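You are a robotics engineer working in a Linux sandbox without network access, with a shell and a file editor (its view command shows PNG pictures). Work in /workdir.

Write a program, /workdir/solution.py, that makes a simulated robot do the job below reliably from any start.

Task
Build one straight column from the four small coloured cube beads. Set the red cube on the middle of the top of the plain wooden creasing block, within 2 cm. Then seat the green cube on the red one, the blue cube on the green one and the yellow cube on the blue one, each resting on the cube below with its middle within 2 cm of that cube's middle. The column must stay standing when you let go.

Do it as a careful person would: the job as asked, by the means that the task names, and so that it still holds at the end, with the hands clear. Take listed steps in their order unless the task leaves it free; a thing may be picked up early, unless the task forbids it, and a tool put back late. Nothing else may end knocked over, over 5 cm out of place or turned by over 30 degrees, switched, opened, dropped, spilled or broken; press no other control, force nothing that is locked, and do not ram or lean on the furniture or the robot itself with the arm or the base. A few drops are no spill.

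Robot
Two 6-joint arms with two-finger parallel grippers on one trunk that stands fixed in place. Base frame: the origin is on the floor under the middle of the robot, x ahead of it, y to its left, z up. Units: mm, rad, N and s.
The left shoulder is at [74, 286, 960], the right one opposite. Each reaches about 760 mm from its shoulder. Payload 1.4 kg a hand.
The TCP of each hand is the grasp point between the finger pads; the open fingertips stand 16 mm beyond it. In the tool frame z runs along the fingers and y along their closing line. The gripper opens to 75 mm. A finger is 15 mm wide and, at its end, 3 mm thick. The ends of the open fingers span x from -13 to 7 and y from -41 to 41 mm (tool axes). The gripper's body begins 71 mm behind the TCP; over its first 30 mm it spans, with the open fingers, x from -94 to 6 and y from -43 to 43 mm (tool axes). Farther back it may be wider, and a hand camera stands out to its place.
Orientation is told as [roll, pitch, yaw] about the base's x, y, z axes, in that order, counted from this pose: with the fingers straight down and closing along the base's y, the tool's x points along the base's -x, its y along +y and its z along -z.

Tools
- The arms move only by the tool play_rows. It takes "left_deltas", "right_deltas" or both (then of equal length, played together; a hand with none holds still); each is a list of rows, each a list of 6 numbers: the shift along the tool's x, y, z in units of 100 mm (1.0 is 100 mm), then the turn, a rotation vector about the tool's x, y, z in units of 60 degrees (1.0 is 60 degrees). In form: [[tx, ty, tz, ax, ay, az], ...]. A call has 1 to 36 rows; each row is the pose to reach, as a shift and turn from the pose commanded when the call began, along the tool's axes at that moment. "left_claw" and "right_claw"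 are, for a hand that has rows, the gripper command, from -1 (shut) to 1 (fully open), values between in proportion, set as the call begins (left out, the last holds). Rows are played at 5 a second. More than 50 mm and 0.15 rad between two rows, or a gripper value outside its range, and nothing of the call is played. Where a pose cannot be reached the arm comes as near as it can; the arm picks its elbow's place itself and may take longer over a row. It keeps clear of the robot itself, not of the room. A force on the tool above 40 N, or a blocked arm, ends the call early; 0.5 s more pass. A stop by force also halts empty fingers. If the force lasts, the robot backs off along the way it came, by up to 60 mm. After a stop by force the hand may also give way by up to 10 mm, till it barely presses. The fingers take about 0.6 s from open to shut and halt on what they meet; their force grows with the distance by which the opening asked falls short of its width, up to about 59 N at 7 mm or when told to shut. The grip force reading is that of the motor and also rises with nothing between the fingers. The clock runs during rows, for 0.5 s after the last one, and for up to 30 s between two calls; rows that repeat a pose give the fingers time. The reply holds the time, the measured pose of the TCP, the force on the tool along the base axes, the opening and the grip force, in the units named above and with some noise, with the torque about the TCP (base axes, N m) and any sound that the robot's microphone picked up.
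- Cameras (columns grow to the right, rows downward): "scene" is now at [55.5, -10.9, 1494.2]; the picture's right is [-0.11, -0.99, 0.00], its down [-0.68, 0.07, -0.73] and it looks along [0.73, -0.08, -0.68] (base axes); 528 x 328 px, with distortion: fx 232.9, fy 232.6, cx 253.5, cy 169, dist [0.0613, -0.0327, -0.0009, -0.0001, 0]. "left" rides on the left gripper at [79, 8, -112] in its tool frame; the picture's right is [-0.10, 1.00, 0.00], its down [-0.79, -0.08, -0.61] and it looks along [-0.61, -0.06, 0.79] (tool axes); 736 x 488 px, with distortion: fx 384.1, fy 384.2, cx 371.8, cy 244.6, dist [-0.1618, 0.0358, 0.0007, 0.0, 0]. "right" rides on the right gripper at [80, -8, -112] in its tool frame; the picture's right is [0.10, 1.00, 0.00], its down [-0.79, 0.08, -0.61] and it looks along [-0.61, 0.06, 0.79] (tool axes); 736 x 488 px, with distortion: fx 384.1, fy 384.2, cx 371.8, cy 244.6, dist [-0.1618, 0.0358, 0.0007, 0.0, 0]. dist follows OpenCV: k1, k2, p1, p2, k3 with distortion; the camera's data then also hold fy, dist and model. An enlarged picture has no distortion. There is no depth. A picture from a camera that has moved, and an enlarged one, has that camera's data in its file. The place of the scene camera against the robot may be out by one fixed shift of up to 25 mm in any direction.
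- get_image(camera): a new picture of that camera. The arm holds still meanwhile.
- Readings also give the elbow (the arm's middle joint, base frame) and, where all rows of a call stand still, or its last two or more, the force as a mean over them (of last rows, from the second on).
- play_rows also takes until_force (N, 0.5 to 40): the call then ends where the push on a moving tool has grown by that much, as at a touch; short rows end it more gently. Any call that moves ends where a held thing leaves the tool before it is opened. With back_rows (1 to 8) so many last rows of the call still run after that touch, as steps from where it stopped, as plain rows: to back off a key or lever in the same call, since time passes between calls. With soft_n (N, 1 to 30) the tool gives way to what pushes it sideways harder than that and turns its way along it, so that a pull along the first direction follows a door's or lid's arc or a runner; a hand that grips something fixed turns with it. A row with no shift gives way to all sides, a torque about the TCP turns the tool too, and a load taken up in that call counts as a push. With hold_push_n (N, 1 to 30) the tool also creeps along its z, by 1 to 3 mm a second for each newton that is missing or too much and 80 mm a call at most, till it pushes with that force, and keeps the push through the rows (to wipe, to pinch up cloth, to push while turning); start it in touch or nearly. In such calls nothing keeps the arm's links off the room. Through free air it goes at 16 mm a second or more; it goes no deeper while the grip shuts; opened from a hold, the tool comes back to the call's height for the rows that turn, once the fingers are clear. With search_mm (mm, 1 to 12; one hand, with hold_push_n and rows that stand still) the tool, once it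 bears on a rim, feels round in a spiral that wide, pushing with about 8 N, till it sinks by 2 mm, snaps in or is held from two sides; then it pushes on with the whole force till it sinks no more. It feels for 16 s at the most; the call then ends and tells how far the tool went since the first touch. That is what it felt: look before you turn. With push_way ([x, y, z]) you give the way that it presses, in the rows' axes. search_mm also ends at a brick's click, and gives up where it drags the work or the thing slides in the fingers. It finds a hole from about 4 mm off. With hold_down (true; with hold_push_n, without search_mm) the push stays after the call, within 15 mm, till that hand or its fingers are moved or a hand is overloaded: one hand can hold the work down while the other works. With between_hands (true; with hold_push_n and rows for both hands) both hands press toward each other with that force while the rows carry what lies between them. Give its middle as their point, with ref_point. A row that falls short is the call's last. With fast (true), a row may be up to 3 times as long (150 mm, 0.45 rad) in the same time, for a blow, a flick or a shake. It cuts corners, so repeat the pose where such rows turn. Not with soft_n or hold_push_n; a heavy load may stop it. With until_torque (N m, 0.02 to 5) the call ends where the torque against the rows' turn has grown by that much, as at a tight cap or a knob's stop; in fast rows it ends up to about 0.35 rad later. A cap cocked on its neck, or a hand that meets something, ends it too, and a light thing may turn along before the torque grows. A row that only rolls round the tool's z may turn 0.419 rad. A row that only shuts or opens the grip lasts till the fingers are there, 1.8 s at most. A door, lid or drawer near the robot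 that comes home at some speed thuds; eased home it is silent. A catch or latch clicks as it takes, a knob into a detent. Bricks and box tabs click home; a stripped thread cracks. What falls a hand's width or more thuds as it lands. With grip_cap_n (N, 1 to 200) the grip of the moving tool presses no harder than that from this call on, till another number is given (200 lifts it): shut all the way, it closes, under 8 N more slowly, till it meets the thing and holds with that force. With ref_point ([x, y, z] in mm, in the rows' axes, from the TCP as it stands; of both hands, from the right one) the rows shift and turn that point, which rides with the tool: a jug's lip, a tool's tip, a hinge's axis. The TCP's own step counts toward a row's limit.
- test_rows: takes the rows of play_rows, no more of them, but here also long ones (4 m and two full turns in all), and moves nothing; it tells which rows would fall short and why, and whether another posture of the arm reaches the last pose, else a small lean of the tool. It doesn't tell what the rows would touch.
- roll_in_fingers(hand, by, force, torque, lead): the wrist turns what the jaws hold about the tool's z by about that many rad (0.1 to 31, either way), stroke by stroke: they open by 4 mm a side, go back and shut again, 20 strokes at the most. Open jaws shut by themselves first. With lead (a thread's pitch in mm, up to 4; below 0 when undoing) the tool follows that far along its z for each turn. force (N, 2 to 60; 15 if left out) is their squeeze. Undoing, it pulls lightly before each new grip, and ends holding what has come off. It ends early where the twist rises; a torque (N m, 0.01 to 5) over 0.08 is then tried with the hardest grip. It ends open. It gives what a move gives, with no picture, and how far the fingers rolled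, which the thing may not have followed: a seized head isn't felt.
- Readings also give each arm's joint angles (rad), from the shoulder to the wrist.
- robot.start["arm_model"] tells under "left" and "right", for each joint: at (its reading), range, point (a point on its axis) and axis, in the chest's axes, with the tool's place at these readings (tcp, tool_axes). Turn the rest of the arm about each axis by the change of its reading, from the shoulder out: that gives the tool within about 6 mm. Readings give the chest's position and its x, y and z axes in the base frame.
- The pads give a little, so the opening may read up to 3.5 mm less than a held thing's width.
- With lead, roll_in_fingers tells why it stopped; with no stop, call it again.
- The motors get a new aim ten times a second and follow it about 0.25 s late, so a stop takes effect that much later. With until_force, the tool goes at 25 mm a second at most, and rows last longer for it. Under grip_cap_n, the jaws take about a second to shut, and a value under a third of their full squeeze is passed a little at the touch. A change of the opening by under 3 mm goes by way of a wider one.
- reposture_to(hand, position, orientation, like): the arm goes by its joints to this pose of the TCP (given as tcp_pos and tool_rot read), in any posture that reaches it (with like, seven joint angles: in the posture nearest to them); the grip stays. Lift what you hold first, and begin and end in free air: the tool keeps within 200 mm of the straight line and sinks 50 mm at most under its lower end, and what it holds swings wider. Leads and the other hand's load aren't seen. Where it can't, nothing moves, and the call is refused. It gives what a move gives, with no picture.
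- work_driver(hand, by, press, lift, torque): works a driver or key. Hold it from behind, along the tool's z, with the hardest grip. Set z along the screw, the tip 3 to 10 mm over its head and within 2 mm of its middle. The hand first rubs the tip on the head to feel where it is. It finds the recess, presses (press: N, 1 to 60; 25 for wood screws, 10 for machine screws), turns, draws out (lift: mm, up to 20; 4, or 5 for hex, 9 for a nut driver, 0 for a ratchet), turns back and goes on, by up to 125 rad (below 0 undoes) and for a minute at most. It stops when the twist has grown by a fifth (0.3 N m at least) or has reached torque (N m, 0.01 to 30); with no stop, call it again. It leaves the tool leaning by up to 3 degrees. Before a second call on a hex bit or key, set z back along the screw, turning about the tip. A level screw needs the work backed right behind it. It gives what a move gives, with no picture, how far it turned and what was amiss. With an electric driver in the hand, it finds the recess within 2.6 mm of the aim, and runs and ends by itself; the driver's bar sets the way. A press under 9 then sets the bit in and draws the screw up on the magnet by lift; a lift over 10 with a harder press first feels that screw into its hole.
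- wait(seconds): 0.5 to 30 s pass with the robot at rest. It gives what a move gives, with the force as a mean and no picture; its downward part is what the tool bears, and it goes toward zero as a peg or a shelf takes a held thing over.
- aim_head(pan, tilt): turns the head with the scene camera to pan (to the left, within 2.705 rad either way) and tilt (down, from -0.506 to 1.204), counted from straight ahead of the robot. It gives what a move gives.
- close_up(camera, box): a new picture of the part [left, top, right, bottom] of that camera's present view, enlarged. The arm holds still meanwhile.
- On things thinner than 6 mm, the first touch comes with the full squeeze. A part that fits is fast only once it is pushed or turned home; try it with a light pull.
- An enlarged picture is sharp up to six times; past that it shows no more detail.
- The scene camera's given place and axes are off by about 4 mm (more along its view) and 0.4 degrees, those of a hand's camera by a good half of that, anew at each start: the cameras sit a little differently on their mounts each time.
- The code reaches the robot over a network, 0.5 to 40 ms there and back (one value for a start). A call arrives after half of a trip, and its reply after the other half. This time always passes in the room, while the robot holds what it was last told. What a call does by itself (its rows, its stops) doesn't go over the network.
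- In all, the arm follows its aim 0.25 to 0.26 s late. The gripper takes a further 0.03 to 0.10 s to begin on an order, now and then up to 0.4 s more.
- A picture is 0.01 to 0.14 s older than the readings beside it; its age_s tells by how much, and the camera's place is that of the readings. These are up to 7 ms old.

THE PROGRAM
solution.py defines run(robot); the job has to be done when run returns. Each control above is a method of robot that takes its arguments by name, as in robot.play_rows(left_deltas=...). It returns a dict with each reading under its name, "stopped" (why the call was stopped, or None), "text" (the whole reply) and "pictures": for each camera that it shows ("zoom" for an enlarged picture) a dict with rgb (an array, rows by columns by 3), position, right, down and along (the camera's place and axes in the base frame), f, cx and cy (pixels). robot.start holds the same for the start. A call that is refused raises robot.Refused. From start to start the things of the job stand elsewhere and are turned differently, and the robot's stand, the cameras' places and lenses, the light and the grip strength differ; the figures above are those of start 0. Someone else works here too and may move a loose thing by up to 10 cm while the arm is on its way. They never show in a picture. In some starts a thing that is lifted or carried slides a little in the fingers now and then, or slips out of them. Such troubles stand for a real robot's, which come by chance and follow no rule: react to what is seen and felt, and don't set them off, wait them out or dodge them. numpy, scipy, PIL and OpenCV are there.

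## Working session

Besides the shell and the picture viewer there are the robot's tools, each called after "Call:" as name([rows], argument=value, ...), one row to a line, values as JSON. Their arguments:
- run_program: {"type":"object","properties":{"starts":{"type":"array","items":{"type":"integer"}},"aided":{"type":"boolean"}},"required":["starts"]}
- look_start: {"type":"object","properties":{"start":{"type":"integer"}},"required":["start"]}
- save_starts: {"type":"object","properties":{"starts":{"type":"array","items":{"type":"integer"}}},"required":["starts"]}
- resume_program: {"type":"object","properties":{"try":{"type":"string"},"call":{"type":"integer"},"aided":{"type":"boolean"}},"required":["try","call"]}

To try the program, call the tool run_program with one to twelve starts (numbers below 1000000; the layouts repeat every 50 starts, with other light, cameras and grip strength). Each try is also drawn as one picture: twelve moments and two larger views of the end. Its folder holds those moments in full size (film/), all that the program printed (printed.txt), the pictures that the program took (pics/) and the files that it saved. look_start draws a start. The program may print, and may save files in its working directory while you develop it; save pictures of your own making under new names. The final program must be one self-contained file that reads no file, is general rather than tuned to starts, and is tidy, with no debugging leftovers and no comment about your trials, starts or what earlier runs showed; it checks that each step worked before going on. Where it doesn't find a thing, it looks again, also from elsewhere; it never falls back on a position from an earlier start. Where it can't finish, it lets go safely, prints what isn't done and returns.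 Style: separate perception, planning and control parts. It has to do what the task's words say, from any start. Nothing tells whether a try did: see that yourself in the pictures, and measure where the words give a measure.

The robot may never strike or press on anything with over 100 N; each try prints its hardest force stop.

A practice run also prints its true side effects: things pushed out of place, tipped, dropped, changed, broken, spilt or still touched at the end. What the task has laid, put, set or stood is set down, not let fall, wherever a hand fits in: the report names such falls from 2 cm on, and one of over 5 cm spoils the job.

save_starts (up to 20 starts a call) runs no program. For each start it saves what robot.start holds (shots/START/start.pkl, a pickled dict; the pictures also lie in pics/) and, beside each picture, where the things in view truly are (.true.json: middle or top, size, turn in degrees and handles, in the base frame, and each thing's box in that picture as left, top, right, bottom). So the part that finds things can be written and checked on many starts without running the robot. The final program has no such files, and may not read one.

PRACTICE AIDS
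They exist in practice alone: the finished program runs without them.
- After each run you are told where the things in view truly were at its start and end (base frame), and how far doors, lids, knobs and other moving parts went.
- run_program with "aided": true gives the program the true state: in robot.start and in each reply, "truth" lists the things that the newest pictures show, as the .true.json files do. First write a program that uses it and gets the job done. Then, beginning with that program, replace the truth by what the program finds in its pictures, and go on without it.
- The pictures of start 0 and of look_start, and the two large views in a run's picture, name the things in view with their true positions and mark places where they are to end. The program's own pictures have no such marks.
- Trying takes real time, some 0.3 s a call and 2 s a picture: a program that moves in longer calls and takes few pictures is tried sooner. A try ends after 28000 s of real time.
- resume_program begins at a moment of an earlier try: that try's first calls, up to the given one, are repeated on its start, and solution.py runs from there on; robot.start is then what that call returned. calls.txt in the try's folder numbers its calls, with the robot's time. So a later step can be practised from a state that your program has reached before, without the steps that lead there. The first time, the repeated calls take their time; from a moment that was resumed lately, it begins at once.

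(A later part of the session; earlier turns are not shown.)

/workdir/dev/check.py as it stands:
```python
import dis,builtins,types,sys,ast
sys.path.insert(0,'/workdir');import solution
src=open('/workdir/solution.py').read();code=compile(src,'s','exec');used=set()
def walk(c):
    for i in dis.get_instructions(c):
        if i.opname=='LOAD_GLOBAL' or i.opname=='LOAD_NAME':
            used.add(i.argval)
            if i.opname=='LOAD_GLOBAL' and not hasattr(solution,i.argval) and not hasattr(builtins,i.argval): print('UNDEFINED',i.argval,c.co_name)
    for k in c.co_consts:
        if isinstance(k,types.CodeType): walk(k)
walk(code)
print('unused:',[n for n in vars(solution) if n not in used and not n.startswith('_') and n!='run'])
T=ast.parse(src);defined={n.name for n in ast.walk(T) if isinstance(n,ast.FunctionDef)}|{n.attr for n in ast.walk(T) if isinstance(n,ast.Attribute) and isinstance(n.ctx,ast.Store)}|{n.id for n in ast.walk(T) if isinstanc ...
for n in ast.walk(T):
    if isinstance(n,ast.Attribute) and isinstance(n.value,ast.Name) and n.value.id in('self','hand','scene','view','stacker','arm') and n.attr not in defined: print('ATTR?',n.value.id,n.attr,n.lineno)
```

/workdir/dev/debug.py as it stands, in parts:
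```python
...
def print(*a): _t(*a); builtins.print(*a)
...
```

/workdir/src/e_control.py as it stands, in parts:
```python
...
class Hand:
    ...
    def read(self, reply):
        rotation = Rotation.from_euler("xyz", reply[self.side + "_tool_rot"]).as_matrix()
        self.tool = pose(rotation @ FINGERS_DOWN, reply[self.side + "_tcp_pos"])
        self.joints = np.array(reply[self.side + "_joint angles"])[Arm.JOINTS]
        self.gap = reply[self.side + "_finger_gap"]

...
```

```bash
cd /workdir; python3 dev/sum.py 035_start136 030_start122 | cut -c1-260; grep -n -A22 "^take$" runs/035_start136/trace.txt | awk '/take$/{n++} n==2' | cut -c1-150 | head -14; grep -n "SURVEY" runs/030_start122/trace.txt | cut -c1-220
```

```text
== 030_start122
   red r c1.3 r632 l47 sw-24 sk-0 off[-6, 22, 11] | pick 11 [-0.8 0.3 0.8] g11.3 | seat 5 [ 0. -0.1 0.4]->[1.3 0.4 0.5] 
   !Setback: nothing green of the right shape is where it was seen. 
   !Setback: nothing green of the right shape is where it was seen. 
   !Setback: nothing green of the right shape is where it was seen. 
   !Setback: no way to hold the green bead is in reach. 
   green r c16.0 r697 l53 sw18 sk-45 off[40, 57, 2] | pick 6 [-0.1 0.9 -2.2] g16.2 | !Setback: the green bead is held by its edges only. | !STOPPED call 163 stopped in row 11 (right hand): the held thing left the tool; the commanded pose is now the m | !SOUND 
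   green r c6.4 r655 l47 sw29 sk15 off[-3, 19, 6] | pick 8 [-0.8 -0.5 0.6] g11.3 | seat 6 [-0.4 0.3 0.2]->[-0.1 0.4 0.3] #53g.68
   blue r c0.7 r415 l22 sw-24 sk-0 off[-5, 10, 2] | pick 5 [-0.6 -0.8 1.2] g10.9 | seat 9 [ 0.5 -0.8 0.3]->[2.1 1.1 0. ] 
   yellow r c13.3 r696 l54 sw10 sk45 off[-2, 16, 8] | pick 12 [-0.1 -0.6 0.8] g16.3 | !Setback: the yellow bead is held by its edges only. 
   yellow r c0.6 r514 l21 sw14 sk-0 off[-3, 20, 4] | pick 5 [-2.2 0.9 -1. ] g11.2 | seat 13 [0.5 0. 1. ]->[-0.1 -1. 0.7] 
== 035_start136
   red l c0.9 r375 l20 sw38 sk-0 off[-9, 8, -1] | pick 5 [ 0.8 -0.5 0.9] g11.2 | seat 5 [0.1 0.3 0.7]->[-0.7 0.1 0.5] 
   green r c0.8 r569 l30 sw16 sk0 off[-12, 14, -1] | pick 5 [-1.8 1.1 0.7] g11.6 | !Setback: the green bead was held badly, so it was put back. 
   green l c0.7 r561 l26 sw-10 sk-0 off[-11, 7, 0] | pick 6 [-0. 0.3 -1.5] g11.8 | seat 14 [ 0.2 -0.1 0.3]->[ 0.1 -0.2 0.2] 
   blue r c1.1 r311 l30 sw-35 sk-0 off[-9, 15, -1] | pick 6 [ 0.1 -0.2 -0.3] g11.5 | seat 5 [-0.5 0.8 0.4]->[ 0.3 -0.2 0.1] 
   yellow l c0.9 r496 l20 sw41 sk0 off[-12, 8, 0] | pick 6 [-1.4 1.1 -1.3] g11.7 | seat 9 [0.6 0.5 0.7]->[0.3 0.7 0.5] 
93:take
94-  right n2 at [536.4   3.4 743. ] moved [-1.3 -0.4 -2.2] lag [-1.3 -0.4 -2.2] ang 0.006 lean 29 gap 30.0 F [-4. -2. -1.] hw [ 5 20 12  5] ld [-1  2
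95-  right n7 at [536.6   3.6 743.2] moved [0.2 0.2 0.2] lag [-1.1 -0.2 -2. ] ang 0.006 lean 29 gap 11.6 F [-4. -2. -0.] hw [ 5 20 12  5] ld [-1  2 -4
96-  right n4 at [533.6   1.6 761.1] moved [-3.  -2.  17.9] lag [ -4.1  -2.1 -12.1] ang 0.023 lean 28 gap 11.6 F [ 1.  1. -2.] hw [ 5 19 12  5] ld [ -
97-taken 11.6
98-    fit#33 green k0 sup 0.94 at [537.    6.  765.6] d [0.8 1.  0.2] tilt [0.2 0.7] drot [ 0.4 -0.5  0.2] f2148
99-  right n4 at [520.8  -6.3 764.5] moved [-12.3  -7.9   3.5] lag [-2.  -1.  -8.7] ang 0.020 lean 28 gap 11.6 F [ 6.  4. -2.] hw [ 5 19 12  9] ld [ -
100-set_down
101-  right n3 at [520.3  -6.6 763.4] moved [-0.5 -0.3 -1.1] lag [-2.5 -1.3 -6.8] ang 0.020 lean 28 gap 11.6 F [ 5.  3. -0.] hw [ 5 19 12  9] ld [ -1 
102-  right n3 at [521.4  -5.7 763.1] moved [ 1.1  0.9 -0.3] lag [-1.4 -0.4 -4.1] ang 0.013 lean 28 gap 11.6 F [ 4.  2. -1.] hw [ 5 19 12  9] ld [-1 -
103-  right n3 at [521.9  -6.3 761.8] moved [ 0.5 -0.6 -1.3] lag [-0.9 -1.  -2.4] ang 0.009 lean 29 gap 11.6 F [ 4.  2. -0.] hw [ 5 19 12  9] ld [ 1 -
104-  right n3 at [522.8  -5.3 762. ] moved [0.9 1.1 0.2] lag [-0.   0.   0.8] ang 0.003 lean 29 gap 11.6 F [3. 2. 0.] hw [ 5 19 12  9] ld [-1  4 12 -
105-  right n3 at [522.8  -5.4 761.1] moved [ 0.  -0.1 -0.9] lag [-0.  -0.   2.9] ang 0.001 lean 29 gap 11.6 F [ 0.  1. -0.] hw [ 5 19 12  9] ld [ 1  
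106-  right n3 at [523.3  -5.2 760.2] moved [ 0.5  0.1 -0.9] lag [0.4 0.1 5. ] ang 0.004 lean 29 gap 11.6 F [-1. -0.  1.] hw [ 5 19 12  9] ld [ 1 12 1
4:SURVEY#0 block [523.7 -82.9] -69 column 0 [] loose {'red': [495.0, 141.0, 746.0], 'green': [700.0, -40.0, 746.0], 'blue': [471.0, -222.0, 746.0], 'yellow': [717.0, -80.0, 746.0]}
87:SURVEY#31 block [526.  -81.9] 112 column 1 [array([526.6, -82.4])] loose {'green': [700.0, -40.0, 746.0], 'blue': [471.0, -222.0, 746.0], 'yellow': [716.0, -80.0, 746.0]}
97:SURVEY#34 block [526.  -81.9] 112 column 1 [array([526.7, -82.4])] loose {'green': [700.0, -40.0, 746.0], 'blue': [471.0, -222.0, 746.0], 'yellow': [716.0, -80.0, 746.0]}
107:SURVEY#37 block [526.  -81.9] 112 column 1 [array([526.6, -82.4])] loose {'green': [700.0, -40.0, 746.0], 'blue': [471.0, -222.0, 746.0], 'yellow': [716.0, -80.0, 746.0]}
117:SURVEY#40 block [525.9 -81.9] 112 column 1 [array([526.7, -82.4])] loose {'blue': [471.0, -222.0, 746.0], 'yellow': [716.0, -80.0, 746.0], 'green': [770.0, -88.0, 746.0]}
120:SURVEY#41 block [523.3 -83. ] -70 column 1 [array([526.7, -82.4])] loose {'blue': [471.0, -222.0, 746.0], 'yellow': [716.0, -80.0, 746.0], 'green': [660.0, -82.0, 746.0]}
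164:SURVEY#52 block [525.9 -81.8] 112 column 1 [array([526.6, -82.5])] loose {'green': [649.0, -26.0, 746.0], 'blue': [471.0, -222.0, 746.0], 'yellow': [716.0, -80.0, 746.0]}
241:SURVEY#82 block [523.7 -82.8] -69 column 2 [array([527.2, -82.3])] loose {'blue': [471.0, -222.0, 746.0], 'yellow': [716.0, -80.0, 746.0]}
321:SURVEY#115 block [526.1 -81.9] 112 column 3 [array([528.9, -81.2])] loose {'yellow': [716.0, -80.0, 746.0]}
395:SURVEY#132 block [526.1 -81.8] 112 column 3 [array([528.9, -81.2])] loose {'yellow': [456.0, 11.0, 746.0]}
491:SURVEY#173 block [523.7 -82.8] -69 column 4 [array([528.2, -82.6])] loose {}
```

```bash
cd /workdir; python3 - <<'EOF'
import glob,re,ast,numpy as np
n=0
for f in sorted(glob.glob('runs/0[123]*/trace.txt')):
    L=open(f).read().split('\n');prev=None;moving=None;n+=1
    for l in L:
        if l.startswith('plan'):
            moving=l.split()[1]
            if 'array' in l:
                off=[float(x) for x in re.findall(r'-?[0-9]+[.]?[0-9]*',l[l.index('array'):])]
                if np.hypot(*off[:2])>40: print(f[5:-10],'big offset',moving,off)
        if l.startswith('Setback: nothing'): print(f[5:-10],l[:60])
        if l.startswith('SURVEY') and 'loose' in l:
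            try: loose=ast.literal_eval(l[l.index('loose')+6:]);b=np.array([float(x) for x in l[l.index('[')+1:l.index(']')].split()])
            except Exception: continue
            if prev:
                if np.linalg.norm(b-prev[1])>12: print(f[5:-10],'block moved',prev[1],b)
                for c in loose:
                    if c in prev[0] and c!=moving and np.linalg.norm(np.subtract(loose[c],prev[0][c]))>12: print(f[5:-10],c,'moved',prev[0][c],loose[c])
            prev=loose,b
print(n)
EOF
```

```text
014_start0 block moved [ 478.7 -270.3] [ 468.1 -261.1]
018_start76 Setback: nothing yellow of the right shape is where it was s
018_start76 Setback: nothing yellow of the right shape is where it was s
018_start76 Setback: nothing yellow of the right shape is where it was s
018_start76 Setback: nothing yellow of the right shape is where it was s
018_start76 Setback: nothing yellow of the right shape is where it was s
018_start76 Setback: nothing yellow of the right shape is where it was s
018_start76 Setback: nothing yellow of the right shape is where it was s
018_start76 Setback: nothing yellow of the right shape is where it was s
018_start76 Setback: nothing yellow of the right shape is where it was s
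018_start76 Setback: nothing yellow of the right shape is where it was s
018_start76 Setback: nothing yellow of the right shape is where it was s
018_start76 Setback: nothing yellow of the right shape is where it was s
018_start76 Setback: nothing yellow of the right shape is where it was s
020_start76 red moved [740.0, 104.0, 746.0] [470.0, 79.0, 770.0]
020_start76 yellow moved [387.0, -29.0, 746.0] [495.0, 89.0, 770.0]
020_start76 Setback: nothing blue of the right shape is where it was see
020_start76 Setback: nothing blue of the right shape is where it was see
020_start76 Setback: nothing blue of the right shape is where it was see
020_start76 big offset blue [13.4, 41.5, 45.9]
020_start76 red moved [742.0, 103.0, 746.0] [469.0, 80.0, 770.0]
020_start80 Setback: nothing red of the right shape is where it was seen
020_start80 Setback: nothing red of the right shape is where it was seen
020_start80 Setback: nothing red of the right shape is where it was seen
026_start54 Setback: nothing red of the right shape is where it was seen
026_start54 Setback: nothing red of the right shape is where it was seen
026_start83 Setback: nothing green of the right shape is where it was se
026_start83 Setback: nothing green of the right shape is where it was se
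026_start83 Setback: nothing green of the right shape is where it was se
026_start83 Setback: nothing green of the right shape is where it was se
026_start83 Setback: nothing green of the right shape is where it was se
026_start83 Setback: nothing green of the right shape is where it was se
027_start64 red moved [494.0, 122.0, 746.0] [510.0, 149.0, 746.0]
027_start64 red moved [510.0, 149.0, 746.0] [495.0, 126.0, 746.0]
027_start64 red moved [495.0, 126.0, 746.0] [477.0, 106.0, 746.0]
027_start64 red moved [477.0, 106.0, 746.0] [444.0, 77.0, 746.0]
027_start64 red moved [444.0, 77.0, 746.0] [456.0, 102.0, 746.0]
029_start64 red moved [494.0, 122.0, 746.0] [525.0, 147.0, 746.0]
029_start64 red moved [525.0, 147.0, 746.0] [485.0, 133.0, 746.0]
029_start64 red moved [485.0, 133.0, 746.0] [499.0, 132.0, 746.0]
030_start122 Setback: nothing green of the right shape is where it was se
030_start122 Setback: nothing green of the right shape is where it was se
030_start122 Setback: nothing green of the right shape is where it was se
030_start122 big offset green [39.6, 56.9, 2.1]
034_start115 big offset red [-18.7, 44.6, 13.7]
034_start115 big offset yellow [-9.4, 39.3, 9.1]
87
```

```bash
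cd /workdir && cat dev/build.sh && dev/build.sh final && wc -l solution.py && grep -n "open(\|pickle\|truth\|trace\|debug" solution.py; python -c "import ast;ast.parse(open('solution.py').read());print('ok')"
```

```text
#!/bin/bash
cd /workdir
if [ "$1" = final ]; then cat src/*.py > solution.py; else cat src/*.py dev/debug.py > solution.py; fi
python3 dev/check.py
unused: []
1368 solution.py
ok
```

```bash
cd /workdir && cat src/a_head.py src/b_fit.py
```

```text
"""Stack the red, green, blue and yellow beads on the middle of the creasing block.

Perception  finds the beads, the block and the obstacles with the scene camera, and
            measures poses close up by fitting solid models to hand camera pictures.
Planning    chooses the hand, its heading and its lean for each carry.
Control     steers by the hand camera, because the arms are soft and their readings coarse.

Lengths are in mm and angles in rad. A pose is a 4 x 4 matrix. A hand is told by its grip
frame: the tool's axes, set midway between the lowest corners of the two fingers.
"""
from collections import namedtuple

import cv2
import numpy as np
from scipy import ndimage
from scipy.spatial import ConvexHull, cKDTree
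from scipy.spatial.transform import Rotation

ORDER = ("red", "green", "blue", "yellow")
SIDES = ("left", "right")
BEAD_SIZE = 12.0
BLOCK_HEIGHT = 24.0
DESK_HEIGHT = 740.0
WORK_AREA = np.array([(x, y, DESK_HEIGHT) for x in (230.0, 830.0) for y in (-450.0, 390.0)])
FULL_GAP = 75.0
WORKING_GAP = 30.0
FINGERTIP = np.array([6.0, 0.0, 16.0])      # the origin of the grip frame, seen from the TCP
FINGERS_DOWN = np.diag([-1.0, 1.0, -1.0])
UP = np.array([0.0, 0.0, 1.0])


# ============================================================================= geometry

def pose(rotation=None, position=(0.0, 0.0, 0.0)):
    matrix = np.eye(4)
    if rotation is not None:
        matrix[:3, :3] = rotation
    matrix[:3, 3] = position
    return matrix


def inverse(frame):
    return pose(frame[:3, :3].T, -frame[:3, :3].T @ frame[:3, 3])


def carry(frame, points):
    return np.asarray(points, float) @ frame[:3, :3].T + frame[:3, 3]


def shifted(frame, shift):
    return pose(frame[:3, :3], frame[:3, 3] + shift)


def stacked(frame, height):
    """The same pose, moved along its own z."""
    return shifted(frame, height * frame[:3, 2])


def turn(vector):
    return Rotation.from_rotvec(vector).as_matrix()


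def turn_vector(rotation):
    return Rotation.from_matrix(rotation).as_rotvec()


def angle_between(first, second):
    return np.arccos(np.clip((np.sum(first[:3, :3] * second[:3, :3]) - 1) / 2, -1.0, 1.0))


def blend(start, end, part):
    swing = turn_vector(end[:3, :3] @ start[:3, :3].T)
    return pose(turn(part * swing) @ start[:3, :3], start[:3, 3] + part * (end[:3, 3] - start[:3, 3]))


def upright(position, heading):
    return pose(turn(UP * heading), position)


def leaning(lean):
    """The axes of a hand that points down and, by that angle, ahead."""
    return turn([0.0, -lean, 0.0]) @ FINGERS_DOWN


def lean_of(grip):
    """How far a hand points ahead, away from the side of its camera."""
    return np.arctan2(-grip[2, 0], -grip[2, 2])


def wrapped(angle, period=2 * np.pi):
    return (angle + period / 2) % period - period / 2


def unit(vector):
    return vector / np.linalg.norm(vector, axis=-1, keepdims=True)


class Solid:
    """A body of convex parts, kept as its edges and the normals of the two faces along each."""

    def __init__(self, *parts):
        ends, faces = [], []
        for hull in map(ConvexHull, parts):
            normals = hull.equations[:, :3]
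            for index, (corners, neighbours) in enumerate(zip(hull.simplices, hull.neighbors)):
                for k, other in enumerate(neighbours):
                    if other > index and normals[index] @ normals[other] < 0.9999:
                        ends.append(hull.points[np.delete(corners, k)])
                        faces.append(normals[[index, other]])
        self.parts = [np.array(part, float) for part in parts]
        self.points = np.vstack(self.parts)
        self.ends = np.array(ends)
        self.faces = np.array(faces)
        self.sharp = (self.faces[:, 0] * self.faces[:, 1]).sum(axis=1) < 0.8

    def edges_seen_from(self, eye, outline_only):
        """The ends of the edges that show, and for each a direction out of the body."""
        front = np.einsum("efk,ek->ef", self.faces, eye - self.ends[:, 0]) > 0
        outline = front[:, 0] != front[:, 1]
        seen = outline if outline_only else outline | (front[:, 0] & self.sharp)
        return self.ends[seen], self.faces[seen].sum(axis=1)

    def skin(self, spacing=3.0):
        """Points spread along all edges."""
        counts = np.linalg.norm(self.ends[:, 1] - self.ends[:, 0], axis=1) // spacing + 2
        return np.vstack([np.linspace(a, b, int(n)) for (a, b), n in zip(self.ends, counts)])


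def bead_solid(radius=2.0, chamfer=1.2):
    """A cube with rounded upright edges and a chamfer round its top and its bottom."""
    half = BEAD_SIZE / 2
    points = []
    for quarter, centre in enumerate([(1, 1), (-1, 1), (-1, -1), (1, -1)]):
        for angle in (quarter + np.linspace(0, 1, 5)) * np.pi / 2:
            for arc, height in ((radius, half - chamfer), (radius - chamfer, half)):
                x, y = np.multiply(centre, half - radius) + arc * np.array([np.cos(angle), np.sin(angle)])
                points += [(x, y, height), (x, y, -height)]
    return Solid(points)


def block_solid():
    """A bar along x with one sloping flank; the origin is the middle of its flat top."""
    profile = [(20.8, -24.0), (-10.7, -24.0), (-12.5, -23.3), (-13.2, -21.5), (-13.2, -4.5),
               (-12.85, -2.8), (-11.9, -1.3), (-10.4, -0.35), (-8.7, 0.0), (8.7, 0.0),
               (10.3, -0.3), (11.8, -1.2), (12.8, -2.7), (20.8, -21.5)]
    return Solid([(x, y, z) for x in (-42.5, 42.5) for y, z in profile])


def fingers_solid(gap):
    """The ends of the two fingers, in the grip frame."""
    finger = np.array([(0, 0, 0), (0, 2.6, -0.4), (-11.2, 0, 0), (-11.2, 2.6, -0.4),
                       (0, 0, -40), (0, 9.7, -40), (-52, 0, -40), (-52, 9.7, -40)])
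    return Solid(*[(finger + [0, gap / 2, 0]) * [1, side, 1] for side in (-1, 1)])


BEAD = bead_solid()
BEAD_LIES = [BEAD, Solid(BEAD.points[:, [2, 1, 0]]), Solid(BEAD.points[:, [0, 2, 1]])]
DISTANT_BEAD = bead_solid(1.4, 0.01)
BLOCK = block_solid()


# =========================================================================== perception

def camera_pose(picture):
    axes = np.column_stack([picture["right"], picture["down"], picture["along"]])
    return pose(Rotation.from_matrix(axes).as_matrix(), picture["position"])


def lens_matrix(picture):
    return np.array([[picture["f"], 0.0, picture["cx"]],
                     [0.0, picture.get("fy", picture["f"]), picture["cy"]],
                     [0.0, 0.0, 1.0]])


class View:
    """A picture without distortion, and the pose of the camera that took it."""

    def __init__(self, picture):
        self.camera = camera_pose(picture)
        self.focal = picture["f"]
        self.centre = np.array([picture["cx"], picture["cy"]])
        rgb = picture["rgb"]
        if np.any(picture.get("dist", 0)):
            rgb = cv2.undistort(rgb, lens_matrix(picture), np.asarray(picture["dist"], float))
        self.rgb = rgb.astype(np.float32)
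        self.size = np.array(rgb.shape[1::-1])
        self.scores = {}
        self.tones = 16.0 * np.sqrt(self.rgb)

    @property
    def eye(self):
        return self.camera[:3, 3]

    def project(self, points):
        local = carry(inverse(self.camera), points)
        return self.focal * local[..., :2] / np.maximum(local[..., 2:], 1.0) + self.centre

    def ray(self, pixels):
        flat = (np.asarray(pixels, float) - self.centre) / self.focal
        local = np.concatenate([flat, np.ones_like(flat[..., :1])], axis=-1)
        return unit(local) @ self.camera[:3, :3].T

    def at_height(self, pixels, height):
        ray = self.ray(pixels)
        return self.eye + ray * (height - self.eye[2]) / np.minimum(ray[..., 2:], -1e-3)

    def scale_at(self, point):
        """Pixels for each mm, at that point."""
        return self.focal / max((point - self.eye) @ self.camera[:3, 2], 1.0)

    def holds(self, pixels, margin=0):
        return np.all((pixels >= margin) & (pixels <= self.size - 1 - margin), axis=-1)

    def silhouette(self, solid, frame, grow=0.0):
        """Mask of a solid at a pose, grown by so many mm."""
        mask = np.zeros(self.size[::-1], np.uint8)
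        width = int(np.clip(2 * grow * self.scale_at(frame[:3, 3]), 1, 200))
        for part in solid.parts:
            pixels = np.clip(self.project(carry(frame, part)), -1e4, 1e4).astype(np.float32)
            hull = np.round(cv2.convexHull(pixels)).astype(np.int32)
            cv2.fillConvexPoly(mask, hull, 1)
            cv2.polylines(mask, [hull], True, 1, width)
        return mask > 0

    def score(self, colour):
        """An image that is above zero where the picture has that colour."""
        if not self.scores:
            self.scores = colour_scores(self.rgb)
        return self.scores[colour]


def colour_levels(rgb, blur=0.8):
    """Red over green, green over blue and the brightness of red, all as logarithms."""
    level = np.log(cv2.GaussianBlur(rgb, (0, 0), blur) + 12.0)
    return level[..., 0] - level[..., 1], level[..., 1] - level[..., 2], level[..., 0]


def colour_scores(rgb):
    """Colour classes from ratios between the channels, which shade and exposure leave alone."""
    warm, golden, bright = colour_levels(rgb)
    desk = np.minimum.reduce([warm - 0.15, 1.1 * warm - golden, golden - 0.2 * warm])
    usual = desk > min(0.0, np.percentile(desk[::8, ::8], 95))
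    tan = golden - 0.75 * warm
    yellow = golden - 2.0 * np.abs(warm) - 0.33
    wood = np.minimum.reduce([tan - np.median(tan[usual]) - 0.09, warm, golden - 0.12, 0.15 - yellow])
    return {"red": np.minimum(0.7 * warm - golden - 0.22, warm - 0.22),
            "green": np.minimum(-warm - 0.08, golden - 0.08),
            "blue": np.minimum(-golden - 0.14, 0.1 - 1.2 * golden - warm),
            "yellow": yellow,
            "wood": wood,
            "dark": 0.3 * (np.median(bright[usual]) - bright - 0.6),
            "desk": desk}


# Glare washes colours out: the lowest scores that still count as a bead's colour from afar.
PALEST = {"red": -0.035, "green": 0.0, "blue": -0.04, "yellow": -0.1}
Fit = namedtuple("Fit", "solid pose support")


def edge_samples(view, solid, frame, outline_only, spacing, hidden):
    """Points along the edges that show, their pixels, and the outward normals in the picture."""
    ends, outward = solid.edges_seen_from(carry(inverse(frame), view.eye), outline_only)
    ends = carry(frame, ends)
    span = np.diff(view.project(ends), axis=1)[:, 0]
    length = np.linalg.norm(span, axis=1)
    counts = np.minimum(np.round(length / spacing), 60).astype(int)
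    edge = np.repeat(np.arange(len(ends)), counts)
    part = (np.arange(len(edge)) - np.repeat(np.cumsum(counts) - counts, counts) + 0.5) / counts[edge]
    points = ends[edge, 0] + part[:, None] * (ends[edge, 1] - ends[edge, 0])
    pixels = view.project(points)
    normals = span[edge, ::-1] * [1, -1] / length[edge, None]
    beside = view.project(points + 0.1 * outward[edge] @ frame[:3, :3].T) - pixels
    normals *= np.where((beside * normals).sum(axis=1) < 0, -1, 1)[:, None]
    keep = view.holds(pixels, 3)
    if hidden is not None:
        keep[keep] = ~hidden[pixels[keep, 1].astype(int), pixels[keep, 0].astype(int)]
    return points[keep], pixels[keep], normals[keep]


def find_steps(image, pixels, normals, reach, spacing):
    """For each sample, the offset along its normal to the likeliest step in the image, and its strength.

    In a colour score only a fall counts as a step, in a colour picture any change.
    """
    offsets = np.arange(-np.ceil(reach) - 2, np.ceil(reach) + 3)
    beside = np.linspace(-0.4, 0.4, 3) * spacing
    grid = (pixels[:, None, None] + offsets[None, :, None, None] * normals[:, None, None]
            + beside[None, None, :, None] * (normals[:, ::-1] * [1, -1])[:, None, None])
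    grid = grid.reshape(len(pixels), -1, 2).astype(np.float32)
    values = cv2.remap(image, grid, None, cv2.INTER_LINEAR, borderMode=cv2.BORDER_REPLICATE)
    profile = values.reshape(len(pixels), len(offsets), len(beside), -1).mean(axis=2)
    slope = ndimage.gaussian_filter1d(profile, 0.9, axis=1, order=1, mode="nearest")
    strength = np.maximum(-slope[..., 0], 0) if image.ndim == 2 else np.linalg.norm(slope, axis=2)
    before, here, after = strength[:, :-2], strength[:, 1:-1], strength[:, 2:]
    peaks = np.where((here > before) & (here >= after), here, 0)
    best = (peaks * np.exp(-(offsets[1:-1] / reach) ** 2)).argmax(axis=1)
    pick = np.arange(len(pixels)), best
    bend = np.minimum(before[pick] - 2 * here[pick] + after[pick], -1e-9)
    return offsets[best + 1] + np.clip(0.5 * (before[pick] - after[pick]) / bend, -0.5, 0.5), peaks[pick]


def fit_edges(view, solid, frame, prior, spread, reaches, colour=None, hidden=None):
    """Move a pose until the solid's edges lie on steps in the picture.

    With a colour, the outline is fitted to that colour's border, else all edges to the picture.
    prior and spread (shift, then turn, along the base axes) tell what is known beforehand.
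    """
    if colour:
        image, faint = np.clip(view.score(colour), -0.15, 0.15), 0.015
    else:
        image, faint = view.tones, 2.0
    spacing = np.clip(0.7 * view.scale_at(frame[:3, 3]), 3.0, 9.0)
    support = 0.0
    for reach in reaches:
        points, pixels, normals = edge_samples(view, solid, frame, bool(colour), spacing, hidden)
        if len(points) < 6:
            return Fit(solid, frame, 0.0)
        offsets, strength = find_steps(image, pixels, normals, reach, spacing)
        trust = strength ** 2 / (strength ** 2 + faint ** 2)
        gradient = np.stack([((view.project(points + 0.01 * axis) - pixels) * normals).sum(axis=1)
                             for axis in np.eye(3)], axis=1) / 0.01
        jacobian = np.hstack([gradient, np.cross(points - frame[:3, 3], gradient)])
        drift = np.r_[prior[:3, 3] - frame[:3, 3], turn_vector(prior[:3, :3] @ frame[:3, :3].T)]
        stiffness = np.asarray(spread, float) ** -2
        noise = max(0.3 * reach, 0.8)
        step = np.zeros(6)
        for tolerance in (4 * noise, 2 * noise, noise, noise):
            weight = trust / (1 + ((offsets - jacobian @ step) / tolerance) ** 2) / (2 * noise) ** 2
            step = np.linalg.solve(jacobian.T @ (weight[:, None] * jacobian) + np.diag(stiffness),
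                                   jacobian.T @ (weight * offsets) + stiffness * drift)
        frame = pose(turn(step[3:]) @ frame[:3, :3], frame[:3, 3] + step[:3])
        support = float(np.mean(trust * np.exp(-0.5 * ((offsets - jacobian @ step) / (1.5 * noise)) ** 2)))
    return Fit(solid, frame, support)
```

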